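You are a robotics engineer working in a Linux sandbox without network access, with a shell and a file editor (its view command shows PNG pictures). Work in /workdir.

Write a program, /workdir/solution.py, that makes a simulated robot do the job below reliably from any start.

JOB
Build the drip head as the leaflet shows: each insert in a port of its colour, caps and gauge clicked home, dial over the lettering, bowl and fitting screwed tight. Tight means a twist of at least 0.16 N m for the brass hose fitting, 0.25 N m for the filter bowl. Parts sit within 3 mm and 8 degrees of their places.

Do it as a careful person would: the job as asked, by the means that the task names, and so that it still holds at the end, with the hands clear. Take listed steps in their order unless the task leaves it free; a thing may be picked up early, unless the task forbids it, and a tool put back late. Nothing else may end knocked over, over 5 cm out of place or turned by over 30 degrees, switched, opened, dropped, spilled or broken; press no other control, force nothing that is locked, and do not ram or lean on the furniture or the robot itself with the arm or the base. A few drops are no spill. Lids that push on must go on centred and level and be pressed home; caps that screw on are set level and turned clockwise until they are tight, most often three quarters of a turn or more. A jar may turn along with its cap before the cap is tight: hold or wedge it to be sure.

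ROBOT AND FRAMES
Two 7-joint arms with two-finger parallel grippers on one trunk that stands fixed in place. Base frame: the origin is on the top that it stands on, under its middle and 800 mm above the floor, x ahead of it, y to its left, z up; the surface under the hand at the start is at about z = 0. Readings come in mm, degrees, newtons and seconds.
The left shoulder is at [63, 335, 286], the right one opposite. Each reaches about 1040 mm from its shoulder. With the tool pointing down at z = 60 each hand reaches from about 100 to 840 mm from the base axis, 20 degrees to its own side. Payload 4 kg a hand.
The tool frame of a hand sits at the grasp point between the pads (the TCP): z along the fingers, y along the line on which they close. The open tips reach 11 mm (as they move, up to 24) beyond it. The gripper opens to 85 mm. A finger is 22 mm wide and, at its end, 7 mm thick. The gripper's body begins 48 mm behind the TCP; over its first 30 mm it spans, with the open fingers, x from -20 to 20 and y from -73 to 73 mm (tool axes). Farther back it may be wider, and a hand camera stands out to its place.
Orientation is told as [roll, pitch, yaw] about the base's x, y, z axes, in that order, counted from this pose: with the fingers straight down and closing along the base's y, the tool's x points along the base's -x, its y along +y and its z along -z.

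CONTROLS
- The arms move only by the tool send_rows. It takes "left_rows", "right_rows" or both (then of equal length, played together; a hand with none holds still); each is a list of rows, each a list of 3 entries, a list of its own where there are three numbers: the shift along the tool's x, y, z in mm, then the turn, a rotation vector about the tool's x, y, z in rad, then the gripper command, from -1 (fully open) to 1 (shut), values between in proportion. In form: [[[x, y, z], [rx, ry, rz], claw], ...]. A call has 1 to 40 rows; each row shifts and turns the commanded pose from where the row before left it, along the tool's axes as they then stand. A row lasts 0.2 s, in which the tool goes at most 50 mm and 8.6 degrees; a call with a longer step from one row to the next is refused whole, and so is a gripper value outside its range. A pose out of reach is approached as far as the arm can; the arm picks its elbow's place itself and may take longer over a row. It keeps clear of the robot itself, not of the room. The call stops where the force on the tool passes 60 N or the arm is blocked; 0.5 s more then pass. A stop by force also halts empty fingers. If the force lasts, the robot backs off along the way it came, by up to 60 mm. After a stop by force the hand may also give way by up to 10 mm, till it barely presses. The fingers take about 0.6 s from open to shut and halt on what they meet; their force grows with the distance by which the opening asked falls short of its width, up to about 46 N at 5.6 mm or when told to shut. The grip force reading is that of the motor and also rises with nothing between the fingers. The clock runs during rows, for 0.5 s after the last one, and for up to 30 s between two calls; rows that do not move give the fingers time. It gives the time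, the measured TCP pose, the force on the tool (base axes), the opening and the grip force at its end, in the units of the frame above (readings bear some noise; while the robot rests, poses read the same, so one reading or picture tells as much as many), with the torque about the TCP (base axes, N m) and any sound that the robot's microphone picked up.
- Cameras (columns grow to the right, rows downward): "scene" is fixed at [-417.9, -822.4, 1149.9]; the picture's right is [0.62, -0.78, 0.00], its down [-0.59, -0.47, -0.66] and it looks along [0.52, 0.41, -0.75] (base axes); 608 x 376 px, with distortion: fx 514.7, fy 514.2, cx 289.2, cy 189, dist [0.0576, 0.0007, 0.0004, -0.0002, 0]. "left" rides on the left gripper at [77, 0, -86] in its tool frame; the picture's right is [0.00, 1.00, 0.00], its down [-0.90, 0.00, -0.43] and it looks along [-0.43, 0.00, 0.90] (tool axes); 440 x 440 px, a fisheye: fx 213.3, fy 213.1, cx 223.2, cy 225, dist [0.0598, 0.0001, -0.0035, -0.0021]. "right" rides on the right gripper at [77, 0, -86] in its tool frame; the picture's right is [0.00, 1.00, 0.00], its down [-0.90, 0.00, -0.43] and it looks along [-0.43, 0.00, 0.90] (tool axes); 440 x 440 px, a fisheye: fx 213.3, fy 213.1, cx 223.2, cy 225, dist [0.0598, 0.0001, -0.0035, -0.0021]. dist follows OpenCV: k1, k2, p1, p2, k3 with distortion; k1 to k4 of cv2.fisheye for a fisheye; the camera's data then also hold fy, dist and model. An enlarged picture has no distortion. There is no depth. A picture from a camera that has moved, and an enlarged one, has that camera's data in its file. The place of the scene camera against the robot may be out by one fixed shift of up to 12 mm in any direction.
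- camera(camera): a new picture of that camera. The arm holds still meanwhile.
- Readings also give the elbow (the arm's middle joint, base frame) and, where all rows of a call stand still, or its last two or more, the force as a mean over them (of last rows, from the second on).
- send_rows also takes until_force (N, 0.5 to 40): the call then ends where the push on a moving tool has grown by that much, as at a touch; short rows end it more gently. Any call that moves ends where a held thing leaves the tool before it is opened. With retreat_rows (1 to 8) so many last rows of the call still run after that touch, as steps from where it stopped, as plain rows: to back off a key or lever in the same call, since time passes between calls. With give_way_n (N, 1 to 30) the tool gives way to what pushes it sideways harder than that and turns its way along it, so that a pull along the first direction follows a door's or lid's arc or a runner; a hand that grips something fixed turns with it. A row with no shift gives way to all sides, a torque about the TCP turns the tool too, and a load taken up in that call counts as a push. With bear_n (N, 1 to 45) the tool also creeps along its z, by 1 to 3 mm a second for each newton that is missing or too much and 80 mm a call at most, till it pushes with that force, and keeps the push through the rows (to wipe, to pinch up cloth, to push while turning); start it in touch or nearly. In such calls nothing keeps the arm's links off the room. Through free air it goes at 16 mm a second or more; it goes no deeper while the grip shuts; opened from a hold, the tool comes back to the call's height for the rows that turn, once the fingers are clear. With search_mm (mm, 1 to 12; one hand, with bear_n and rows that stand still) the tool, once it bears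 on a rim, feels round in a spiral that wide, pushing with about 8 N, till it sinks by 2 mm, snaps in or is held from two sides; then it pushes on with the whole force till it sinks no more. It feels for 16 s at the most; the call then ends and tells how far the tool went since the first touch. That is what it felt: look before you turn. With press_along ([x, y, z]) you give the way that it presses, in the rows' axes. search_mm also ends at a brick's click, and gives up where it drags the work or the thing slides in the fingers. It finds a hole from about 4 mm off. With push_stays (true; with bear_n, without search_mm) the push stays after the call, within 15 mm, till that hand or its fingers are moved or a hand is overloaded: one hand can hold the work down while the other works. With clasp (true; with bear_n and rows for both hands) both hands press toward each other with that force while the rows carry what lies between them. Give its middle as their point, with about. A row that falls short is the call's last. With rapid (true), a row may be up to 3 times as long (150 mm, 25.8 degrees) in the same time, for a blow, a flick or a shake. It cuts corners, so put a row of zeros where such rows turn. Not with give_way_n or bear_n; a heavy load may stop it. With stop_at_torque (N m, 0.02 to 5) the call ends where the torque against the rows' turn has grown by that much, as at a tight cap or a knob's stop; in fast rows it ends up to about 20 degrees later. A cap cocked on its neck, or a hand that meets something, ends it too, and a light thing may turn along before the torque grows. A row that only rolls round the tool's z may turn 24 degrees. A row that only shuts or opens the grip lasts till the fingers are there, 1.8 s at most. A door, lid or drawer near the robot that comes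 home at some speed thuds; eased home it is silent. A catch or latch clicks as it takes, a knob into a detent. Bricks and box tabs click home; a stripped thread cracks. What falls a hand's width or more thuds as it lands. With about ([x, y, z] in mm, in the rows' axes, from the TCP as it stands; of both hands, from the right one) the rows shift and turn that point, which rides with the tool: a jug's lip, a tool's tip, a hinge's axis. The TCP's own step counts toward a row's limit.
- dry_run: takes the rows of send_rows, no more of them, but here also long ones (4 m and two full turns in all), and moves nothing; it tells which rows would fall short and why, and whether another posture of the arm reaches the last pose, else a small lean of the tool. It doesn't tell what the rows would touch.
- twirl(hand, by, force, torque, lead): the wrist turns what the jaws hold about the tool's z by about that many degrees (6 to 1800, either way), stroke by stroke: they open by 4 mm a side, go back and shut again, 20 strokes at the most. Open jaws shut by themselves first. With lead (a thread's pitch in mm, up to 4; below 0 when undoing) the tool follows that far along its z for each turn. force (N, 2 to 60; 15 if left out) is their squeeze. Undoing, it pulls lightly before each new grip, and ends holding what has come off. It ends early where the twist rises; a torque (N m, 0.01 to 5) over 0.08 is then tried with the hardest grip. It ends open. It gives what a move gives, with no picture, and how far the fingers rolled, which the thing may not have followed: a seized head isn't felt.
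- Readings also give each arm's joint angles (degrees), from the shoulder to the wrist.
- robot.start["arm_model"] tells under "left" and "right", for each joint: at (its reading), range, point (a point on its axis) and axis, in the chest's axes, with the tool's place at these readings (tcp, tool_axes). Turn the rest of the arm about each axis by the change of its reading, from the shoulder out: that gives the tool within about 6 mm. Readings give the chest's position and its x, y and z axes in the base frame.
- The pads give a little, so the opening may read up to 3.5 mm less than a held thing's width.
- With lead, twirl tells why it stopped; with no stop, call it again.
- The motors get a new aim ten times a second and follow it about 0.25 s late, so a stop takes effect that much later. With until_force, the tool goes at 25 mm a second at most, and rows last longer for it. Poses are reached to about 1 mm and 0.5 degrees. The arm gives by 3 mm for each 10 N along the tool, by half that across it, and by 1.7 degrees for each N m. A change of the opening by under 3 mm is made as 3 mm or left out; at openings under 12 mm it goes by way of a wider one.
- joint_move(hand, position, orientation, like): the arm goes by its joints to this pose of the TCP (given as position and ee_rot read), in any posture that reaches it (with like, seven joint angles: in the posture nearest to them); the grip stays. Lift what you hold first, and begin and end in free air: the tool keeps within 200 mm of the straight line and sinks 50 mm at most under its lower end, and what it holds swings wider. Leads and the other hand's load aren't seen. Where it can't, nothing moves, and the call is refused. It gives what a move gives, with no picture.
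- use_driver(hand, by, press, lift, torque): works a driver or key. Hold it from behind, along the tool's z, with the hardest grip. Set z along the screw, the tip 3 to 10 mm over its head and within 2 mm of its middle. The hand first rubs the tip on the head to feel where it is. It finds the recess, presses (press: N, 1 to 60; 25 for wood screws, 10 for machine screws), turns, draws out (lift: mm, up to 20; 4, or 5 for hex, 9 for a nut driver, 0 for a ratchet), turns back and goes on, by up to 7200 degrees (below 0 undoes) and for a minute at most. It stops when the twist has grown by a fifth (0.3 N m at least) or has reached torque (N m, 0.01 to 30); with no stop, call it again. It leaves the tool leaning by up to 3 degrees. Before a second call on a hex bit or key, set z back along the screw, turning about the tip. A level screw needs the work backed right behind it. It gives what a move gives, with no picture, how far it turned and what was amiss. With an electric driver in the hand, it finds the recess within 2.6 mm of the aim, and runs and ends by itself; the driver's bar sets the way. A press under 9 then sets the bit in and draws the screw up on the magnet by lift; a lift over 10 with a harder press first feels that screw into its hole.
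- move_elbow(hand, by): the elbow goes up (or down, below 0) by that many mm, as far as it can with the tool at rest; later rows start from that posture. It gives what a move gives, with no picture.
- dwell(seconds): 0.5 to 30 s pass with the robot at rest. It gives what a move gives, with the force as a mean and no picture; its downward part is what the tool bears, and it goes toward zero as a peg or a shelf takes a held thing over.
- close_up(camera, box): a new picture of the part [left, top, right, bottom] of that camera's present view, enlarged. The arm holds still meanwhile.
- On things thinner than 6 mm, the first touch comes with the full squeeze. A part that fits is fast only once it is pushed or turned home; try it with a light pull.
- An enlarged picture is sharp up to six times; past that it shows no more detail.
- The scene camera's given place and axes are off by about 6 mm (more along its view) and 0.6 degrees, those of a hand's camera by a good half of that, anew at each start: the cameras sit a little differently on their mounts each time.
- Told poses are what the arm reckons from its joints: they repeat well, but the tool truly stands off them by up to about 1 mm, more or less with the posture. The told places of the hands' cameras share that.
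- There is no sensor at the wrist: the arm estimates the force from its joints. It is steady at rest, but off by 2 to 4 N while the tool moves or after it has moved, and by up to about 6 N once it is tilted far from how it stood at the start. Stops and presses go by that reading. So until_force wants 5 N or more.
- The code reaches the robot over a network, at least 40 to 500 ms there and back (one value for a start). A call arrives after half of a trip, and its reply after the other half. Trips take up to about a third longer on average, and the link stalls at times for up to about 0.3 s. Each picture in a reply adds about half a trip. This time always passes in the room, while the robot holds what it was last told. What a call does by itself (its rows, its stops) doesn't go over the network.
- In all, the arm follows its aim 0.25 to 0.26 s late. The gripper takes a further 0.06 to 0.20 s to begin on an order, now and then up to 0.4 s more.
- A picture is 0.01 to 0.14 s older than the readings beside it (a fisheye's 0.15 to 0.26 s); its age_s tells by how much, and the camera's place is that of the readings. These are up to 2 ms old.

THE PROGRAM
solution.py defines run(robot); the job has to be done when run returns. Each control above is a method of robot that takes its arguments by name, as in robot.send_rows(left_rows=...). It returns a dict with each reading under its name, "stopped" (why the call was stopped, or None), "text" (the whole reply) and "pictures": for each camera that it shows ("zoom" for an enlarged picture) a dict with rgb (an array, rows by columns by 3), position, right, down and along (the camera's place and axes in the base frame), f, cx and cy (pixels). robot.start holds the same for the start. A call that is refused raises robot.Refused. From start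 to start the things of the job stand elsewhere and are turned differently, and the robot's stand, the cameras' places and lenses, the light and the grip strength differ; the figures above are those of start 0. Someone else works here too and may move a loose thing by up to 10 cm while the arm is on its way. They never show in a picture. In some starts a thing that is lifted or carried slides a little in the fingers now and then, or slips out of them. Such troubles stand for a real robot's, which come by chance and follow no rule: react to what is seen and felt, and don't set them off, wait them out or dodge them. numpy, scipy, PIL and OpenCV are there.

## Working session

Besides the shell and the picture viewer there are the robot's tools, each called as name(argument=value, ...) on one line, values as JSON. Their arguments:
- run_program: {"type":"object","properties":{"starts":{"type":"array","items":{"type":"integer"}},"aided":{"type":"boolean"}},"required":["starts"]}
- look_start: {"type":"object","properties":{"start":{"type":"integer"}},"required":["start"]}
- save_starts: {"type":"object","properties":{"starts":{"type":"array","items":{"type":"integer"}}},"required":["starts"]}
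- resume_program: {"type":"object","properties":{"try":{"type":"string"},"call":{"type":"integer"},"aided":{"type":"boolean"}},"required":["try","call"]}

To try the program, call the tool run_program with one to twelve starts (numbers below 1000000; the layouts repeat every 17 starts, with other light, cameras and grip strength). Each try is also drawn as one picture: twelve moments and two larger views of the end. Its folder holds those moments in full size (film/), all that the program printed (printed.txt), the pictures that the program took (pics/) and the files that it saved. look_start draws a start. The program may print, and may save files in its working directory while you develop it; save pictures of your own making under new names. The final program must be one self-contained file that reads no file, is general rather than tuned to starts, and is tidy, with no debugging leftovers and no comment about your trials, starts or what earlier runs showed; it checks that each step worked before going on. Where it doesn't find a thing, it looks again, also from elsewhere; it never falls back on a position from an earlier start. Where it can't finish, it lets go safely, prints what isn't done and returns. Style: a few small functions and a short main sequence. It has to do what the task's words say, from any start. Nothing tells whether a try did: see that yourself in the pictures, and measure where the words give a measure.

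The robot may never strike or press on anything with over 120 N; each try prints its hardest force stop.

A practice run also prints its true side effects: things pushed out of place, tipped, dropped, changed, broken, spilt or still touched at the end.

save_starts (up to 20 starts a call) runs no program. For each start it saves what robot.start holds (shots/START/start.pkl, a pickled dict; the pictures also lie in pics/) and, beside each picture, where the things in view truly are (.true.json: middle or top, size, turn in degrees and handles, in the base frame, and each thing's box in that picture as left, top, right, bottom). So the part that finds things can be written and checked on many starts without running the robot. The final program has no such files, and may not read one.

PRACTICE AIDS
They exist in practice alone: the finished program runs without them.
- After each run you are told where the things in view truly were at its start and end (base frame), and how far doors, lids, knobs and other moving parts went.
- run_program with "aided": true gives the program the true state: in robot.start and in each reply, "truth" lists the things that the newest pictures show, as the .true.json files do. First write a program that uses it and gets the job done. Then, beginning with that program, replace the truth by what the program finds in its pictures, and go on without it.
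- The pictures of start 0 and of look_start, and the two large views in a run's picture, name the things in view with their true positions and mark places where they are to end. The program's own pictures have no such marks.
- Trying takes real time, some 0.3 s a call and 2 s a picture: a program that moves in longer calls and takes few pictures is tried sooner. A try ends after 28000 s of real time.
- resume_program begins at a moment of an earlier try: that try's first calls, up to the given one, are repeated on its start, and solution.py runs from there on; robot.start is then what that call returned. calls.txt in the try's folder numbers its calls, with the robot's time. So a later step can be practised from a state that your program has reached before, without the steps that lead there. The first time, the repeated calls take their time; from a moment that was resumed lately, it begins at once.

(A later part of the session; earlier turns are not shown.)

```bash
cd /workdir && cat src/70_work.py src/80_main.py
```

```text
# ---------------------------------------------------------------- moving parts

# The heights of a part's foot: clear of its seat, where it is let go, at rest, and home.
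DEPTHS = {SEAL: (88.5, 88.5, 63, 49), STRAINER: (63.5, 55, 49, 49), FITTING: (77, 55, 55, 49),
          SCREEN: (84.4, 67.6, 67.6, 67.6), BOWL: (117.6, 60.2, 60.2, 54.5), CAP: (77, 50, 50, 49),
          GAUGE: (65.4, 50, 50, 48.3), **dict.fromkeys(INSERTS.values(), (63.2, 55, 49, 49))}
# Where a part is offered to its seat: along the line of sight, which is least sure, and across it.
FEELS = [(0, 0), (-1.7, 0), (1.7, 0), (0, 0), (-3.4, 0), (3.4, 0), (0, -1.5), (0, 1.5),
         (-5.1, 0), (5.1, 0), (-1.7, -1.5), (1.7, 1.5), (-1.7, 1.5), (1.7, -1.5)]


class Seat(Part):
    """A part in its place on the manifold, in the manifold's frame."""

    def __init__(self, kind, place):
        self.place, self.examined, self.turned = place, False, 0
        self.clear, self.release, self.rest, self.home = DEPTHS[kind]
        self.drops_in = self.rest == self.home
        super().__init__(kind, self.at(self.rest))

    def at(self, height):
        return pose(self.place + height * Z)


def inspect(bench, hand, part, views):
    """Corrects a part's pose by a close look; tells whether the hand is still well over it."""
    kind, hover, screens = part.kind, hand.aim, nearby(bench.screens(part), part.centre, 200)
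    views.append(hand.look(part.corners(22)))
    seen = fit_loose(kind, part.pose, views, screens, 8, 0.08)
    if len(views) == 1 and (seen.score < 0.5 or angle(views[0].eye - part.centre, Z) > 48):
        views[:0] = bench.surround(part.centre, [(yaw, 170, 55, 55) for yaw in (90, -90)], hand)
        seen = fit_loose(kind, part.pose, views, screens, 16, 0)
    stayed = hand.aim is hover
    if seen.score < 0.4 or stayed and likeness(kind, seen.pose, views[-1:], screens) < 0.3:
        hand.failures.append(hover @ pose(HOVER * Z))
        raise Trouble(f"the {kind.name} is not where it was seen")
    error = norm(seen.corners(0) - part.corners(0), axis=1).max()
    part.pose, part.score = seen.pose, seen.score
    return stayed and error < 3 + len(views)


def reach_for(bench, part, moves):
    """Brings an open hand over a part, for the best of the moves that an arm can make, if any."""
    tried = []
    for move in moves:
        hand, tool = move.hand, part.pose @ move.hold.tool
        alike = (h is hand and np.allclose(T[:3, :3], tool[:3, :3], atol=0.2) for h, T in tried)
        if len(tried) < 12 and not any(alike):
            tried.append((hand, tool))
            hand.asked = move.hold.width + 2 * move.hold.room
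            then = [tool, raised(tool, 60)]
            if bench.travel(hand, tool @ pose(-HOVER * Z), then) and hand.reaches(then):
                return move
            hand.failures.append(tool)
    return None


def approach(bench, part, seat):
    """Chooses a move, and again if no arm can make it or a close look finds the part elsewhere."""
    views = []
    for _ in range(7):
        moves = plan(bench, part, seat)
        if not moves:
            break
        move = reach_for(bench, part, moves)
        if move and inspect(bench, move.hand, part, views):
            return move
    raise Trouble(f"neither hand gets at the {part.kind.name}")


def take(move, part):
    """Grips a part and lifts it. The hold counts as a failure till the move is carried out."""
    hand, hold = move.hand, move.hold
    tool = part.pose @ hold.tool
    hand.failures.append(tool)
    hand.settle(tool @ pose(-45 * Z))
    hand.feel(45 * tool[:3, 2])
    miss = (inv(tool) @ hand.pose)[:3, 3]
    if abs(miss[2]) > 4.5 or abs(hand.grip(hold.width - 6) - hold.width) > 4:
        let_go(move)
        raise Trouble(f"the fingers did not close on the {part.kind.name}")
    move.source, move.grasp = hand.aim, inv(hold.tool @ pose(miss * (1, 0, 1)))
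    hand.load = Part(part.kind, move.grasp).corners(0)
    hand.move(raised(hand.aim, 20), raised(hand.aim, 50), step=15)


def let_go(move):
    hand = move.hand
    hand.load = np.zeros((0, 3))
    hand.grip(move.hold.width + 2 * move.hold.room)
    hand.move(hand.aim @ pose(-20 * Z), hand.aim @ pose(-HOVER * Z), step=15)


def bring(bench, move, part, height):
    """Carries the held part to a place over the best goal that the arm can reach."""
    for goal in move.goals[:20]:
        tool = goal @ move.hold.tool
        if bench.travel(move.hand, raised(tool, height), [tool, tool @ pose(-HOVER * Z)], part):
            return goal
    raise Trouble(f"the {move.hand.side} arm cannot bring the {part.kind.name} where it has to go")


def check_grasp(move, part, also=np.zeros((0, 3))):
    """Looks at the held part, which may have slid, and at some points near it."""
    hand = move.hand
    held = Part(part.kind, hand.pose @ move.grasp)
    view = hand.look(np.vstack([held.corners(12), also]))
    if abs(hand.read("opening") - move.hold.width) > 4:
        raise Trouble(f"the {part.kind.name} is no longer held as it was")
    if part.kind is not SEAL:
        seen = fit_held(part.kind, held.pose, view, [])
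        if seen.score > 0.3:
            move.grasp = inv(hand.pose) @ seen.pose
        elif seen.score < 0.15 and move.purpose == "seat":
            raise Trouble(f"the {part.kind.name} has turned in the hand")
    return view


def put_down(bench, move, part):
    """Sets the held part down on the bench."""
    hand = move.hand
    goal = bring(bench, move, part, 30)
    check_grasp(move, part)
    hand.settle(raised(goal @ inv(move.grasp), 30))
    hand.feel(-38 * Z, 6)
    miss = (hand.pose @ move.grasp - goal)[:3, 3]
    part.pose = pose(miss * FLAT) @ goal
    part.stops.append(part.centre)
    if miss[2] > 8:
        raise Trouble(f"something lies where the {part.kind.name} was to be put down")
    let_go(move)


def insert(bench, move, part, seat):
    """Lowers the held part into its seat and lets go; where it meets the rim, it feels round."""
    hand, clear = move.hand, seat.clear - seat.release
    lookout = clear + 8 + min(1.7 * part.kind.radius, 28)
    goal = inv(bench.manifold) @ bring(bench, move, part, lookout)
    for along, across in FEELS:
        view = check_grasp(move, part, carry(bench.manifold, seat.place + rectangle(28, 28, [55])))
        held = Part(part.kind, hand.pose @ move.grasp)
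        if not bench.refit([view], seat.place, held.solids) and not seat.examined:
            raise Trouble(f"the {part.kind.name}'s seat is not where it was")
        target = bench.manifold @ goal
        sight = unit((target[:3, 3] - view.eye) * FLAT)
        tool = pose(along * sight + across * np.cross(Z, sight)) @ target @ inv(move.grasp)
        hand.settle(raised(tool, clear + 4 * (clear > 0)))
        if part.kind is SEAL:
            return let_go(move)
        hand.feel(-(clear + 9) * Z, 6)
        if hand.pose[2, 3] - tool[2, 3] + seat.release < seat.rest + 4:
            return let_go(move)
        hand.move(raised(tool, lookout), step=10)
    raise Trouble(f"the {part.kind.name} does not go into its seat")


def is_seated(bench, seat, views):
    """Whether the views show a part in the seat. The seal may lie askew; its pose is noted."""
    screens = nearby(bench.screens(seat), carry(bench.manifold, [seat.place + 90 * Z]), 100)
    if seat.kind is SEAL:
        seen = fit_leaning(Part(SEAL, bench.manifold @ seat.at(54)), views, screens)
        seat.pose = inv(bench.manifold) @ seen.pose
        return seen.score > 0.4 and norm((seat.centre - seat.place) * FLAT) < 12
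    tries = [bench.manifold @ seat.at(z) for z in np.arange(seat.rest, seat.home - 1, -2.8)]
    tries.append(shifted(seat.kind.shape, tries, views, patch(3, 1), screens))
    least = 0.55 if seat.drops_in and len(views) == 1 else 0.35
    return any(likeness(seat.kind, T, views, screens) > least for T in tries)


def advance(bench, seat):
    """Brings a part to its seat, or to a place on the bench if it has to be turned or freed."""
    part = bench.part = bench.choose(seat.kind)
    move = bench.move = approach(bench, part, seat)
    take(move, part)
    if move.purpose == "seat":
        insert(bench, move, part, seat)
        part.pose = bench.manifold @ seat.pose
        if not is_seated(bench, seat, [move.hand.look(part.corners(25))]):
            raise Trouble(f"the {seat.kind.name} is not to be seen in its seat")
        bench.loose.remove(part)
        bench.fitted.append(seat)
    else:
        put_down(bench, move, part)
    move.hand.failures.pop()
    bench.part = bench.move = None


def put_back(bench):
    """Sets down a part that is still held; tells whether it is back where it was taken from."""
    move, part, back = bench.move, bench.part, False
    if move and len(move.hand.load):
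        hand = move.hand
        if hand.grip(hand.asked) > hand.asked + 2.5:
            hand.send([raised(hand.aim, 25)], step=10)
            back = bench.travel(hand, raised(move.source, 30), but=part)
            hand.feel(-hand.pose[2, 3] * Z)
        part.pose = hand.pose @ move.grasp
        let_go(move)
    return back


def recover(bench, seat):
    """After trouble: frees the hands, and looks at the seat and for the part in question."""
    back = put_back(bench)
    lift_off(bench.hands[1])
    if seat in bench.fitted:
        bench.fitted.remove(seat)
    bench.follow_manifold()
    views = bench.examine(seat.place)
    seat.examined, part, bench.part, bench.move = True, bench.part, None, None
    if is_seated(bench, seat, views) and (not seat.drops_in or is_felt(bench, seat)):
        bench.fitted.append(seat)
    if part in bench.loose:
        bench.doubted.append(Part(part.kind, part.pose))
        if not back:
            bench.loose.remove(part)
            if bench.missing(part.kind):
                bench.search(part.centre)


# ---------------------------------------------------------------- making parts fast

def stand_over(bench, hands, seat, tools, opening, avoid=(), extras=0):
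    """Brings a hand over the easiest of some tool poses, which are told in the manifold's frame."""
    poses, options = bench.manifold @ np.array(tools), []
    risks = risk(raised(poses, 8), opening, 2, bench.obstacles(seat) + [*avoid], bench.floors)
    for hand in hands:
        off = (hand.aim - poses)[:, :3]
        way = 2 * (norm(off[..., 3], axis=1) > 200) + norm(off[..., :3], axis=(1, 2)) / 5
        costs = risks.clip(0, 20) + extras + effort(hand, poses) + hand.wariness(poses) + way
        options += [(cost, hand, tool) for cost, tool in zip(costs, tools) if cost < np.inf]
    for _, hand, tool in sorted(options, key=lambda option: option[0])[:30]:
        hand.asked, place, T = opening, tool[:3, 3] * FLAT, bench.manifold @ tool
        if bench.travel(hand, raised(T, 45), [raised(T, -3)]):
            view = hand.look(carry(bench.manifold, place + rectangle(45, 45, (DECK, tool[2, 3]))))
            if not bench.refit([view], place) and not seat.examined:
                raise Trouble(f"the {seat.kind.name}'s seat is not where it was")
            return hand, bench.manifold @ tool
    raise Trouble(f"no hand gets to the {seat.kind.name}")


def tips_over(bench, seat, height, opening, leans=(0, -8, 8), yaws=HEADINGS):
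    """Brings a hand over a seat; gives it and the pose in which its tips are at that height."""
    tools = [tool_pose(seat.place + height * Z, yaw) @ turn(Y, lean)
             @ pose((-11 * np.sign(lean), 0, -tip_reach(opening)))
             for yaw in yaws for lean in leans]
    extras = np.tile(np.abs(leans), len(yaws)) / 3
    return stand_over(bench, bench.hands, seat, tools, opening, extras=extras)


def bear_down(hand, tool, start, limit, spread=0):
    """Presses down from `start` over a pose till it is there, it clicks, or the force is too high.

    The hand gives way to forces from the side, and where it meets resistance the fingers part by up
    to `spread`. It lifts off again and tells how far short its tips stayed.
    """
    hand.settle(raised(tool, start))
    unloaded, opening = hand.read("force"), hand.asked
    for _ in range(20):
        force = hand.read("force") - unloaded
        short = (hand.pose - tool)[2, 3] + tip_reach(opening) - tip_reach(hand.asked)
        if hand.clicked or force[2] > limit or short < 0.7:
            break
        hand.asked = min(hand.asked + 3.5 * (force[2] > 7), opening + spread)
        step = min(short + 0.5, 5 if force[2] < limit - 8 else 3)
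        hand.send([pose(0.1 * force * FLAT - step * Z) @ hand.aim], touching=True)
    hand.move(raised(tool, start), raised(tool, 30), step=10)
    hand.asked = opening
    return short


def is_felt(bench, seat):
    """Whether the finger tips meet the top of a part that drops into its seat."""
    hand, tool = tips_over(bench, seat, seat.home + seat.kind.height - 6, 2 * seat.kind.radius - 8)
    return abs(bear_down(hand, tool, 12, 8) - 6) < 3


def press(bench, seat, shoulder, opening):
    """Presses a part till it clicks, on its face that lies at the height `shoulder`."""
    hand, tool = tips_over(bench, seat, seat.home + shoulder - 6, opening)
    bear_down(hand, tool, 13, 49)
    if not any(each.clicked for each in bench.hands):
        hand.failures.append(tool)
        raise Trouble(f"the {seat.kind.name} has not clicked home")


def level_seal(bench, seat):
    """Presses the high side of a seal that lies askew down and outward."""
    high = unit(-seat.pose[:3, 2] * FLAT)
    rim = carry(seat.pose, circle(SEAL.radius, SEAL.height, 3)[0]) - seat.place
    opening = min(2 * (rim @ high).max() - 8, 45)
    yaws = compass(high) + np.array([80, 90, 100, -80, -90, -100])
    hand, tool = tips_over(bench, seat, seat.centre[2] + 3, opening, [0], yaws)
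    bear_down(hand, tool, 16, 28, 45 - opening)


def sink_seal(bench, seat):
    """Walks the seal down its boss in short strokes, crosswise in turn, so that it stays level."""
    hand, tool = tips_over(bench, seat, seat.home + SEAL.height, 45, [0])
    crosswise = [T for T in pivoted(tool, tool, Z, (90, -90)) if hand.reaches([raised(T, 30), T])]
    for depth in np.arange(seat.pose[2, 3] - seat.home - 4, -6, -4):
        for T in (tool, *crosswise[:1]):
            hand.move(raised(T, 30))
            bear_down(hand, raised(T, depth), 12, 26)


def press_seal(bench, seat):
    """Presses the seal till it is seen to lie flat round the foot of its boss."""
    for _ in range(8):
        bench.fitted.remove(seat)
        if not is_seated(bench, seat, bench.examine(seat.place)):
            raise Trouble("the seal has left its boss")
        bench.fitted.append(seat)
        tilt = angle(seat.pose[:3, 2], Z)
        if tilt < 4 and seat.pose[2, 3] < seat.home + 1.5:
            return
        (level_seal if tilt > 7 else sink_seal)(bench, seat)
    raise Trouble("the seal does not go home")


def press_gauge(bench, seat):
    """Presses the gauge home, provided that its dial faces the lettering."""
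    views = bench.examine(seat.place)
    seen = fit_resting(GAUGE, bench.manifold @ seat.pose, views, bench.screens(seat), 2)
    if angle(seen.pose[:3, 0], bench.manifold[:3, 0]) > 4:
        bench.fitted.remove(seat)
        bench.loose.append(seen)
    else:
        press(bench, seat, GAUGE.height, 0)


def hold_down(bench, hand, seat):
    """Has a hand bear on the manifold between its farthest ports, leaning away from the seat."""
    spot = PORTS[[0, 1, 3, 4]].mean(0) + (DECK + 3) * Z
    tools = [tool_pose(spot, yaw, (x, y, 0)) @ pose(-tip_reach(0) * Z)
             for yaw in HEADINGS for x in (15, 25) for y in (-10, 0, 10, 20)]
    swept = placed(bench.manifold, [rod(seat.place + 150 * Z, seat.place + 500 * Z, 130)])
    hand, tool = stand_over(bench, [hand], seat, tools, 0, swept)
    hand.settle(raised(tool, 8))
    hand.bearing = True
    if not hand.feel(-20 * Z):
        raise Trouble("the manifold is not to be felt")
    hand.send([hand.aim] * 6, bear_n=20, push_stays=True, press_along=(-hand.aim[2, :3]).tolist())


def lift_off(hand):
    if hand.bearing:
        hand.bearing = False
        hand.send([raised(hand.aim, 25), raised(hand.aim, 70)], step=10)


def screw(bench, seat, depth, torque):
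    """Turns a part clockwise till it is tight, while the other hand holds the manifold down."""
    hand, helper = bench.hands
    hold_down(bench, helper, seat)
    opening = 2 * seat.kind.radius + 12
    place = seat.place + (seat.rest + depth + tip_reach(opening)) * Z
    _, tool = stand_over(bench, [hand], seat, [tool_pose(place, yaw) for yaw in HEADINGS], opening)
    hand.settle(raised(tool, 30))
    hand.feel(-30 * Z)
    for _ in range(4):
        reply = hand.note(hand.robot.twirl(hand=hand.side, by=720, force=30, torque=torque, lead=3))
        hand.aim, tight = hand.pose, "rose to the torque" in reply["text"]
        seat.turned += reply["fingers rolled"]
        if tight:
            break
    hand.move(raised(hand.aim, 20), raised(hand.aim, 70), step=15)
    lift_off(helper)
    if not tight or seat.turned < 540:
        raise Trouble(f"the {seat.kind.name} has not run down its thread and become tight")


# ---------------------------------------------------------------- the job

def fit(bench, kind, place, fasten=None, **how):
    """Fits one part and makes it fast; after trouble it takes stock and tries again."""
    seat, troubled = Seat(kind, place), False
    for hand in bench.hands:
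        hand.clicked = False
    for _ in range(20):
        try:
            if troubled:
                recover(bench, seat)
            troubled = False
            if seat not in bench.fitted:
                advance(bench, seat)
            if fasten and seat in bench.fitted:
                fasten(bench, seat, **how)
            if seat in bench.fitted:
                seat.pose = seat.at(seat.home)
                return
        except (Trouble, bench.hands[0].robot.Refused) as trouble:
            print(f"Trying again: {trouble}.")
            troubled = True
    raise Trouble(f"the {kind.name} could not be fitted, nor what comes after it")


def assemble(bench):
    bench.find_manifold()
    bench.find_sprayer()
    bench.calibrate()
    colours = port_colours(bench.manifold, bench.survey())
    fit(bench, SEAL, BOSS, press_seal)
    fit(bench, STRAINER, INLET)
    fit(bench, FITTING, INLET, screw, depth=14, torque=0.26)
    fit(bench, SCREEN, BOSS)
    fit(bench, BOWL, BOSS, screw, depth=40, torque=0.38)
    for port, colour in zip(PORTS, colours):
        fit(bench, INSERTS[colour], port)
    for port in PORTS:
        fit(bench, CAP, port, press, shoulder=33, opening=13)
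    fit(bench, GAUGE, SOCKET, press_gauge)


def withdraw(bench):
    put_back(bench)
    lift_off(bench.hands[1])
    for hand in bench.hands:
        bench.park(hand)


def run(robot):
    bench = Bench(robot)
    for stage in (assemble, withdraw):
        try:
            stage(bench)
        except (Trouble, robot.Refused) as trouble:
            print(f"Not done: {trouble}.")
```

```bash
cd /workdir && cat lg.sh; sed -n 190,210p exp/dbg.py; ls runs/049_start55 | grep -v "^d[0-9]"
```

```text
#!/bin/bash
# usage: lg.sh run_start [sed range] : compact log
sed -n "${2:-1,\$}p" /workdir/runs/$1/log.txt | grep -v "refit True\|  over \|snap None" | sed -E 's/ [0-9]+s [0-9]+r\]/]/; s/  +/ /g; s/side \[[^]]*\] //; s/ \((right|left) hand\)//; s/cost //; s/; the commanded pose.*//; s/\[ /[/g' | cut -c1-${3:-170}
    finally:
        k=[i for i,x in enumerate(m.goals) if g is not None and np.allclose(x,g)]
        if k!=[0]:
            log('  bring',k,'of',len(m.goals),'dry',G['dry'],G['why'][:200].replace('\n',' '))
            if g is None and G.get('colours'): Pk(open(f"bring{G['calls']:04d}.pkl",'wb')).dump((G['calls'],G.get('step',0),G['colours'],{**b.__dict__,'move':dict(m.__dict__,hold=m.hold.__dict__)}))

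@wrap(None,'withdraw')
def _(o,b):
    o(b); G['truth']=[]; b.surround(b.manifold[:3,3],[(45,300,110,210)])
    for seat in b.fitted:
        T=b.manifold@seat.pose; c=carry(T,[seat.kind.height/2*Z])[0]; L=[t for t in G['truth'] if NAMES.get(t['name'])==seat.kind.name]
        t=min(L,key=lambda t:norm(c-t['centre']),default=None)
        if not t or norm(c-t['centre'])>2.5 or seat.kind is GAUGE: log('FINAL',seat.kind.name,t and (c-t['centre'],t.get('tilt'),t.get('yaw')))
    o(b)
bring0384.pkl
bring0933.pkl
calls.txt
elbow.txt
film
film.png
log.txt
pics
printed.txt
sides.txt
solution.py
state00.pkl
state01.pkl
state02.pkl
state03.pkl
state04.pkl
state05.pkl
state06.pkl
state07.pkl
state08.pkl
state09.pkl
state10.pkl
state11.pkl
state12.pkl
state13.pkl
state14.pkl
state15.pkl
state16.pkl
state17.pkl
state18.pkl
```

```bash
cd /workdir && for s in 55 56 59 60 62 63 64 65 66 68 69 71; do echo "== $s"; grep -a "FINAL\|short:\|MOVED" runs/049_start$s/log.txt | cut -c1-170 | head -12; done
```

```text
== 55
[318 609s 1170r]     MOVED brass hose fitting [ 1.  1. 18.] dry_run []
[346 734s 1504r]     MOVED brass hose fitting [ 0. -1. -6.] send_rows [[297.4, -12.9, 154.9], [-0.5, -0.1, -25.0], [323.9, 268.1, 608.1], [302.4, -289.1, 74.8], [-1.0, 17
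[644 1460s 2506r]     MOVED blue flow insert [-2. -1.  4.] close_up []
[648 1466s 2517r]     MOVED blue flow insert [ 0. -3.  0.] close_up []
[654 1474s 2528r]     MOVED blue flow insert [1. 3. 0.] close_up []
[666 1489s 2554r]     MOVED blue flow insert [-1. -4. -2.] close_up []
[672 1497s 2567r]     MOVED blue flow insert [0. 7. 0.] close_up []
[676 1502s 2576r]     MOVED blue flow insert [ 3. -3.  0.] close_up []
[681 1509s 2585r]     MOVED blue flow insert [-4. -2.  0.] close_up []
[687 1517s 2600r]     MOVED blue flow insert [ 1. -4. -1.] close_up []
[693 1525s 2613r]     MOVED blue flow insert [-1. 11.  1.] close_up []
[699 1532s 2625r]     MOVED blue flow insert [ 3. -6. -1.] close_up []
== 56
[318 582s 1158r]     MOVED brass hose fitting [ 2.  0. 19.] dry_run []
[337 612s 1190r]     MOVED brass hose fitting [ 0.  1. 20.] dry_run []
[364 746s 1582r]     MOVED brass hose fitting [ 0.  0. -6.] send_rows [[298.1, -113.1, 154.4], [0.1, 0.5, 75.0], [250.0, 158.0, 619.0], [303.1, -389.0, 75.1], [0.2, 14.7,
[932 1919s 3400r] FINAL bowl None
[932 1919s 3400r] FINAL gauge None
== 59
[131 268s 855r]     MOVED brass hose fitting [-3.  5.  0.] send_rows [[298.2, 43.5, 45.0], [-0.1, -0.1, 0.3], [250.0, 183.9, 632.0], [260.6, -675.2, 368.7], [0.2, -0.1, 9
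[353 671s 1223r]     MOVED brass hose fitting [-6. -1. 20.] dry_run []
[372 704s 1259r]     MOVED brass hose fitting [-1.  0. 20.] dry_run []
[402 858s 1631r]     MOVED brass hose fitting [ 0.  0. -6.] send_rows [[298.0, -113.7, 157.2], [-0.7, 0.1, 78.9], [238.2, 154.0, 623.9], [299.2, -388.8, 75.0], [0.2, 15.2
[1137 2378s 3702r] FINAL bowl None
[1137 2378s 3702r] FINAL gauge None
== 60
[314 558s 1180r]     MOVED brass hose fitting [ 0.  1. 18.] dry_run []
[332 593s 1220r]     MOVED brass hose fitting [ 1.  1. 20.] dry_run []
[349 623s 1251r]     MOVED brass hose fitting [ 0.  0. 20.] dry_run []
[376 745s 1609r]     MOVED brass hose fitting [-1.  0. -6.] send_rows [[297.1, 186.8, 156.4], [-0.8, -0.2, -26.1], [269.1, 458.8, 627.0], [298.5, -88.4, 74.8], [0.0, 14.9
[620 1313s 2590r]     MOVED red flow insert [ 1. -2. 19.] dry_run []
[1179 2521s 3966r] FINAL strainer (array([-2.7,  0.4,  0. ]), 0, -141.0)
[1179 2521s 3966r] FINAL fitting (array([-2.7,  0.4,  0. ]), 0, 48.0)
[1179 2521s 3966r] FINAL bowl None
[1179 2521s 3966r] FINAL green insert (array([ 2.5,  0.2, -0. ]), 0, -78.0)
[1179 2521s 3966r] FINAL blue insert (array([ 2.5,  1.1, -0. ]), 0, -8.0)
[1179 2521s 3966r] FINAL cap (array([ 2.5,  0.2, -0.5]), 0, 118.0)
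[1179 2521s 3966r] FINAL cap (array([ 2.5,  1.1, -0.5]), 0, -6.0)
== 62
[407 884s 1554r]     MOVED brass hose fitting [ 0.  0. -6.] send_rows [[297.9, 136.9, 155.3], [0.0, -1.0, -28.7], [290.0, 407.0, 630.0], [302.7, -137.8, 75.3], [-0.8, 17.
[1120 2429s 3648r] FINAL bowl None
[1120 2429s 3648r] FINAL gauge None
== 63
[333 615s 1117r]     MOVED brass hose fitting [-18.   8.   0.] send_rows [[236.8, 14.9, 92.9], [-0.2, -29.5, 179.9], [220.9, 112.1, 608.2], [260.4, -674.0, 371.6], [0.0, 
[411 811s 1289r]     MOVED brass hose fitting [ 0. -1. 21.] dry_run []
[428 839s 1316r]     MOVED brass hose fitting [-1. -1. 21.] dry_run []
[430 844s 1322r]     MOVED brass hose fitting [-14. -13.  12.] close_up []
[450 882s 1358r]     MOVED brass hose fitting [ 1.  0. 21.] dry_run []
[478 1010s 1679r]     MOVED brass hose fitting [-1.  0. -6.] send_rows [[297.8, -113.8, 154.4], [1.0, 0.7, -24.4], [320.2, 173.3, 577.1], [297.5, -389.2, 74.8], [0.0, -14
[994 2048s 3282r] FINAL bowl None
[994 2048s 3282r] FINAL gauge None
== 64
[700 1494s 2233r]     MOVED brass hose fitting [-1. -1. 22.] dry_run []
[727 1625s 2596r]     MOVED brass hose fitting [ 1.  0. -6.] send_rows [[298.2, -12.4, 155.3], [0.4, -0.2, -27.5], [329.1, 267.1, 602.9], [302.8, -288.6, 75.2], [0.8, -17
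[1437 3217s 4665r] FINAL bowl None
[1437 3217s 4665r] FINAL gauge None
== 65
[378 667s 1239r]     MOVED brass hose fitting [ 0.  2. 18.] dry_run []
[398 705s 1277r]     MOVED brass hose fitting [ 2.  0. 22.] dry_run []
[426 827s 1561r]     MOVED brass hose fitting [ 0.  0. -6.] send_rows [[298.3, 36.8, 155.2], [-0.3, -0.6, -25.6], [315.1, 311.9, 619.9], [303.0, -239.0, 75.1], [-0.9, 17.
[679 1252s 2285r]     short: ["right hand out of reach, approached as far as the arm can: row 1 (row 1: the arm would meet the robot's body; short by 8.0 mm and 0.0 degre
[752 1378s 2456r]     short: ["right hand out of reach, approached as far as the arm can: row 11 (row 11: the arm would meet the robot's body; short by 14.0 mm and 0.0 de
[1176 2200s 3458r]     short: ['left hand out of reach, approached as far as the arm can: row 11 (row 11: joint 1 at its end (1 is at the shoulder); short by 5.0 mm and 2
[1178 2202s 3460r]     short: ['left hand out of reach, approached as far as the arm can: row 1 (row 1: joint 1 at its end (1 is at the shoulder); short by 16.0 mm and 7.
[1280 2387s 3659r] FINAL bowl None
[1280 2387s 3659r] FINAL gauge None
== 66
[300 554s 1126r]     MOVED brass hose fitting [ 2.  1. 20.] dry_run []
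[320 594s 1170r]     MOVED brass hose fitting [ 0. -1. 21.] dry_run []
[348 729s 1505r]     MOVED brass hose fitting [ 0. -1. -6.] send_rows [[297.4, -113.9, 156.7], [0.3, 0.8, 77.9], [245.1, 156.9, 621.8], [298.4, -387.9, 74.9], [0.1, 14.6,
[723 1523s 2742r]   noway 22 6 lay right t30dy116 right hand would fall short: row 7, 8, 9, 10, 11, 12, 13, 14 (row 7: joint 6, 7 at its end (1 is at the shoulder); short
[1042 2202s 3566r] FINAL bowl None
[1042 2202s 3566r] FINAL gauge None
== 68
[328 637s 1199r]     MOVED brass hose fitting [ 7. -2. 21.] dry_run []
[349 678s 1245r]     MOVED brass hose fitting [ 1.  1. 20.] dry_run []
[380 823s 1617r]     MOVED brass hose fitting [ 0.  0. -6.] send_rows [[298.0, -13.3, 155.3], [-0.8, -0.5, -27.2], [328.9, 271.9, 604.0], [301.8, -286.9, 74.7], [0.8, -18
[913 2004s 3294r] FINAL bowl None
[913 2004s 3294r] FINAL gauge None
== 69
[344 599s 1154r]     MOVED brass hose fitting [ 1.  0. 20.] dry_run []
[366 644s 1197r]     MOVED brass hose fitting [ 2.  0. 21.] dry_run []
[397 784s 1542r]     MOVED brass hose fitting [ 0.  0. -6.] send_rows [[298.0, 86.7, 155.7], [0.5, -0.2, -27.8], [315.0, 358.2, 620.1], [303.7, -188.8, 75.2], [0.9, -18.1
[1023 2032s 3265r] FINAL bowl None
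[1023 2032s 3265r] FINAL gauge None
== 71
[317 580s 1156r]     MOVED brass hose fitting [-1.  0. 19.] dry_run []
[341 700s 1514r]     MOVED brass hose fitting [ 0.  0. -6.] send_rows [[297.9, -13.1, 156.8], [0.0, 0.8, -25.4], [331.1, 267.1, 601.1], [301.9, -287.4, 75.0], [-1.1, 17.9
[984 2074s 3440r] FINAL bowl None
[984 2074s 3440r] FINAL gauge None
```

```bash
cd /workdir && grep -a "FINAL" runs/049_start55/log.txt | cut -c1-170; for s in 62 64; do echo == $s; n=$(grep -an "gauge \[" runs/049_start$s/log.txt | head -1 | cut -d: -f1); ./lg.sh 049_start$s "$n,\$" 150 | grep -av MOVED | head -70; done
```

```text
[1467 3178s 4432r] FINAL bowl None
[1467 3178s 4432r] FINAL gauge None
== 62
[121] found gauge [219.9 92.1 23. ] _ 0.63 
[121] found cap [205.3 -34.8 29.5] | 0.61 err [0.3 0.2 -0.5] tilt 0
[121] found cap [153.5 -337.2 14. ] _ 0.60 err [-0.6 -0.2 0. ] tilt 90
[121] found cap [246.4 -277.2 27. ] _ 0.57 err [-1. -0.8 -0.1] tilt 90
[121] found strainer [249. 282. 27.] | 0.75 err [-0. 0. -0.] tilt 0
[121] ['green', 'red', 'blue', 'blue', 'green', 'red']
[121] SAVED 0
[127] elbow right swivel 54 sunk 54 wrist z 419 -> 19 sunk 7 tool moved 0.9 None
[128] seal [298.2 295.5 23.9] seat right 2.3 (#0, dry 0) t0y0 > t0y-90 w26 r19
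[129] inspect True n1 0.87 moved 0.6 err [0.2 -0.1 -0. ] tilt 0 #3
[133] feel False went 44.6/45 F [0.6 -0.4 -1.2]
[134] grip 64>20 read 25.6 force 30.5
[144] seated True 1 [83.] z62.3 a36 err [0. 0.5 -2.2] tilt 3 #5
[156] seated True 4 [95.] z64.0 a3 err [-0.5 0.1 0. ] tilt 3 #7
[170] press rightt0y105 72.8:-2 69.7:2 69.0:9 66.7:12 [-0.2 -2.7 12.2] err [0. -1.3 -11. ] tilt 0
[178] press rightt0y16 72.5:-1 67.9:-2 66.8:1 66.6:3 [-1. -2.6 3.4] err [0. -1.3 -11. ] tilt 0
[185] press rightt0y105 68.3:-1 66.5:4 64.5:10 62.6:12 [-0.3 0.7 11.8] err [-1. -1.3 -7. ] tilt 1
[192] press rightt0y15 67.7:-1 63.9:-1 62.9:3 62.7:6 [-2.1 -2.2 6.4] err [-1. -1.3 -7. ] tilt 0
[201] press rightt0y105 64.6:0 62.5:4 62.0:12 57.8:12 [-1.7 -1.4 12.2] err [-1. -1.3 -2. ] tilt 0
[208] press rightt0y15 65.0:-0 60.4:-1 57.9:2 [-0.6 -0.6 1.5] err [-1. -1.3 -2. ] tilt 0
[221] ! None stopped in row 4: the held thing left the tool
[222] press rightt1y105 61.4:-1 57.9:3 57.6:12 55.5:14 55.3:18 55.2:23 55.2:24 55.1:28 [-3. -3.9 28.1] err [-1. -1.3 0. ] tilt 0
[235] ! None stopped in row 4: the held thing left the tool
[236] press rightt0y15 61.3:-1 56.3:0 55.7:4 55.6:8 55.5:12 55.4:16 55.3:18 55.2:23 55.2:25 55.0:29 [-3.1 -3.9 28.6] err [-1. -1.3 0. ] tilt 0
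[245] ! None stopped in row 4: the held thing left the tool
[246] press rightt0y105 57.2:-2 55.6:6 55.3:16 54.8:27 [-4. -5.2 27. ] err [-1. -1.3 0. ] tilt 0
[253] press rightt0y15 56.7:-0 55.3:6 55.0:17 54.8:27 [-5.3 -3.7 26.6] err [-1. -1.3 0. ] tilt 0
[254] elbow right swivel -53 sunk 104 wrist z 412 -> -53 sunk 104 tool moved 0.4 None
[267] elbow right swivel -29 sunk 29 wrist z 520 -> -12 sunk 5 tool moved 0.4 None
[268] seated True 4 [92.] z48.8 a1 err [-0.5 0.2 -0.2] tilt 0 #10
[268] DONE 1 seal
[271] strainer [249. 282. 27.] seat right 1.8 (#0, dry 0) t0y-45 > t0y-90 w16 r7
[272] inspect True n1 0.81 moved 0.4 err [0.3 -0.2 -0. ] tilt 0 #11
[276] feel False went 46.6/45 F [-1.4 0. -1.3]
[277] grip 30>10 read 15.6 force 29.0
[281] held 0.72 slid [-0.3 -0.3 0.8] rot [0.2 -0.5 0. ] op 15.6 err [0.4 -0.5 0.6] tilt 0 #12
[283] feel False went 17.5/18 F [-1.5 -0.7 0.4]
[286] seated True 1 [79.] err [0.4 -0.2 0. ] tilt 0 #14
[286] DONE 2 strainer
[292] fitting [223. 314.4 29.7] stand left 8.5 (#0, dry 0) t60uy105 > t30dy150 w33.4 r7
[293] inspect True n1 0.75 moved 2.6 err [0.1 0.2 -0.3] tilt 90 #15
[297] feel False went 46.6/45 F [-1.7 0.6 0.7]
[298] grip 47>27 read 33.5 force 39.2
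[300] elbow left swivel -32 sunk 45 wrist z 241 -> -16 sunk 11 tool moved 0.2 None
[300] outlet [220.7 331.6 85.2] [0. 30.]
[303] elbow left swivel -44 sunk 83 wrist z 345 -> -11 sunk 6 tool moved 0.3 None
[304] held 0.63 slid [-0.7 -0.5 0.1] rot [0. -0.1 0.1] op 33.5 err [-0.2 0.6 0.8] tilt 0 #16
[308] feel True went 29.7/38 F [1.1 -0.7 0.1]
[315] fitting [228.7 276.6 29. ] seat right 1.3 (#0, dry 0) t0y135 > t0y-60 w33.4 r7
[319] elbow right swivel 51 sunk 56 wrist z 479 -> 18 sunk 7 tool moved 0.5 None
[323] inspect ? n3 0.02 moved 23.4 err [-3.7 38.1 0. ] tilt 0 #17 #18
[323] >>> Trying again: the fitting is not where it was seen.
[326] elbow right swivel 51 sunk 63 wrist z 678 -> 15 sunk 6 tool moved 0.3 None
[327] unwind right None
[336] elbow left swivel -51 sunk 74 wrist z 610 -> -11 sunk 4 tool moved 0.4 None
[347] elbow right swivel 44 sunk 59 wrist z 523 -> 14 sunk 6 tool moved 0.3 None
[357] elbow right swivel -29 sunk 27 wrist z 520 -> -12 sunk 5 tool moved 0.2 None
[358] seated False 4 [4. 6. 9. 10.] err [49.1 -84.8 42. ] tilt 0 #21
[371] found fitting [249.2 221.3 29. ] | 0.76 err [0.2 -0.7 -0. ] tilt 0
[374] fitting [249.2 221.3 29. ] seat right 1.1 (#0, dry 0) t0y-90 > t0y-90 w33.4 r7
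[375] inspect True n1 0.70 moved 0.4 err [0.5 -0.4 -0. ] tilt 0 #26
[379] feel False went 44.9/45 F [0.1 0.1 -0.5]
[380] grip 47>27 read 33.2 force 31.2
[384] held 0.64 slid [-0.1 -0.3 1.3] rot [0.1 0.2 0. ] op 33.2 err [-0.4 -0.1 0.5] tilt 0 #27
[387] feel True went 27.5/31 F [-0.7 -0.6 -1.3]
[390] seated True 1 [71.] err [-0. -0.5 -0. ] tilt 0 #29
[393] elbow right swivel 24 sunk 26 wrist z 415 -> 11 sunk 6 tool moved 0.8 None
[396] feel True went 7.5/20 F [-2.8 -1.1 -0.8]
[397] send_rows None {} [[302.4, -137.9, 75.3]] [-4.7, -1.8, 21.4]
[404] feel False went 30.2/30 F [0.2 1.1 2.4]
== 64
[120] found gauge [125.1 69.6 10. ] _ 0.65 
[120] found cap [387.3 -325.1 27. ] _ 0.64 err [0.1 0.5 -0. ] tilt 90
[120] found cap [261.7 -472.3 26.8] _ 0.58 err [0.4 0.8 -0.1] tilt 90
[120] found strainer [224.8 -569.6 14. ] | 0.41 err [48.8 -605.6 -0. ] tilt 0
[120] ['green', 'red', 'blue', 'blue', 'green', 'red']
[120] SAVED 0
[123] seal [299. 145.5 24. ] seat left 2.0 (#0, dry 0) t0y-150 > t0y15 w26 r19
[124] inspect True n1 0.87 moved 0.5 err [0.6 0.4 -0.1] tilt 0 #3
[127] feel False went 44.9/45 F [-0.2 -1.7 1.2]
[128] grip 64>20 read 25.9 force 24.1
[132] elbow left swivel -49 sunk 83 wrist z 456 -> -12 sunk 5 tool moved 0.4 None
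[139] seated True 1 [83.] z63.0 a13 err [0.8 0.4 -0.1] tilt 13 #5
[151] seated True 4 [93.] z63.3 a13 err [0.8 0.5 0.2] tilt 13 #7
[161] press leftt1y-15 78.7:-0 73.7:-0 72.1:5 71.1:8 69.7:9 [-2.2 -3. 9. ] err [-1. -0.9 -13. ] tilt 6
[165] elbow left swivel 27 sunk 25 wrist z 518 -> 12 sunk 5 tool moved 0.3 None
[175] seated True 4 [94.] z62.4 a5 err [0.1 0.4 0.4] tilt 6 #10
[178] elbow left swivel -26 sunk 26 wrist z 431 -> -9 sunk 3 tool moved 0.5 None
[192] ! None stopped in row 4: the held thing left the tool
[193] press leftt1y-15 71.2:-1 70.4:5 69.1:10 68.2:17 67.9:23 67.7:29 [-3.8 0.7 29.2] err [-0.7 -0.7 -13. ] tilt 5
[202] press leftt0y-105 71.2:-1 69.4:6 67.2:10 63.7:10 [-0.1 -1. 10. ] err [0.3 0.3 -8. ] tilt 1
[209] press leftt0y-15 66.7:-0 63.6:3 63.4:10 60.9:11 [-0.8 0.9 11.1] err [0.3 0.3 -5. ] tilt 1
[217] press leftt0y-105 67.7:0 63.3:1 60.7:3 [0.8 -0.3 2.8] err [0.3 0.3 -5. ] tilt 0
[226] press leftt0y-15 63.3:-0 60.8:5 58.8:11 56.2:12 [-0.9 0.2 11.7] err [0.3 0.3 -1. ] tilt 0
[234] press leftt0y-105 63.4:0 58.0:-0 56.6:2 [0.1 -1.5 2. ] err [0.3 0.3 -1. ] tilt 0
[244] ! None stopped in row 4: the held thing left the tool
[245] press leftt0y-15 59.4:1 56.1:6 55.6:12 55.1:18 55.1:24 54.9:28 [-1.4 2.2 28.1] err [0.3 0.3 -0. ] tilt 0
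[255] ! None stopped in row 4: the held thing left the tool
[256] press leftt0y-105 59.5:-0 55.5:1 55.4:7 55.2:14 55.1:21 54.9:25 [-0.6 4.7 25. ] err [0.3 0.3 -0. ] tilt 0
[257] elbow left swivel -63 sunk 138 wrist z 415 -> -61 sunk 133 tool moved 0.8 None
[270] elbow left swivel -40 sunk 53 wrist z 519 -> -12 sunk 5 tool moved 0.3 None
[271] seated True 4 [93.] z49.0 a0 err [0.8 0. -0.1] tilt 0 #13
[271] DONE 1 seal
[271] >>> Trying again: neither hand gets at the strainer.
[297] seated True 4 [70.] err [122.6 -48.8 49. ] tilt 0 #16
[308] press leftt0y-15 80.6:-0 77.6:-0 74.1:-0 71.5:0 [0.4 -1.6 0.2] err [122.4 -48.7 49. ] tilt 0
[323] STILL MISSING strainer near [224.8 -569.6 14. ] [([176.0, 36.0, 14.0], 0)]
[387] found bowl [373.8 150.4 50.1] | 0.87 
[387] found red insert [336.9 -386.3 27. ] | 0.84 err [-0.1 0.7 -0. ] tilt 0
[387] found blue insert [380. -375.2 27. ] | 0.81 err [-0. 0.8 -0. ] tilt 0
[387] found blue insert [328.1 -515.4 14. ] | 0.80 err [0.1 0.6 0. ] tilt 0
[387] found green insert [158.8 -466.1 14. ] | 0.78 err [0.8 -0.1 -0. ] tilt 0
[387] found red insert [332.6 -557. 14. ] | 0.75 err [0.6 0. -0. ] tilt 0
[387] found green insert [192.3 -530.9 14. ] | 0.69 err [0.3 0.1 -0. ] tilt 0
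[387] found fitting [117.8 254.1 16.6] _ 0.69 err [1.8 0.2 -0.3] tilt 90
[387] found screen [300.9 52.1 38. ] | 0.83 err [0.9 0.1 0. ] tilt 0
[387] found cap [370. -545.2 14. ] _ 0.70 err [-0. 0.7 -0. ] tilt 90
[387] found gauge [125. 69.2 10. ] _ 0.67 
[387] found cap [110.7 -458.4 13.9] _ 0.66 err [0.9 -0.3 -0.1] tilt 90
[387] found cap [203.3 -405.3 26.9] _ 0.64 err [0.8 0.3 -0.1] tilt 90
[387] found cap [260.5 -470.7 27. ] _ 0.61 err [0.1 0.5 0.1] tilt 90
[387] found cap [389.7 -324.3 27. ] _ 0.60 err [0.4 0.2 -0. ] tilt 90
[387] found cap [254. -380.3 26.9] _ 0.58 err [0.7 -0.2 -0.1] tilt 90
[387] found strainer [432.1 -512.6 14. ] | 0.46 err [256.1 -548.6 0. ] tilt 0
[389] outlet [403.3 -512.6 105.7] [0. 60.]
[393] elbow right swivel 28 sunk 35 wrist z 397 -> 23 sunk 24 tool moved 0.9 None
[394] strainer [432.1 -512.6 14. ] seat right 5.8 (#0, dry 0) t20dy-0 > t20dy-60 w16 r3.5
[395] outlet [432.1 -512.6 170. ] [0. 30.]
[395] outlet [403.3 -512.6 105.7] [0. 60.]
[395] outlet [432.1 -512.6 170. ] [0. 30.]
[395] inspect True n1 0.43 moved 2.8 err [256.3 -551.4 0. ] tilt 0 #22
[399] feel False went 45.9/45 F [-0.2 -0.2 -0.1]
[400] grip 85>10 read 9.6 force 0.0
[402] >>> Trying again: the fingers did not close on the strainer.
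[403] elbow right swivel 29 sunk 36 wrist z 397 -> 24 sunk 25 tool moved 0.3 None
[403] outlet [404.6 -515.2 105.3] [0. 60.]
[415] elbow left swivel -37 sunk 32 wrist z 610 -> -16 sunk 6 tool moved 0.2 None
[432] seated True 4 [69.] err [122.6 -48.8 49. ] tilt 0 #25
[442] press leftt0y-15 80.3:1 76.9:2 74.0:1 70.9:1 [-0.7 -0.9 1. ] err [122.6 -48.9 49. ] tilt 0
[448] elbow right swivel 47 sunk 67 wrist z 589 -> 13 sunk 6 tool moved 0.3 None
[452] found strainer [403.1 -493. 27. ] | 0.59 err [227.1 -529. 13. ] tilt 0
```

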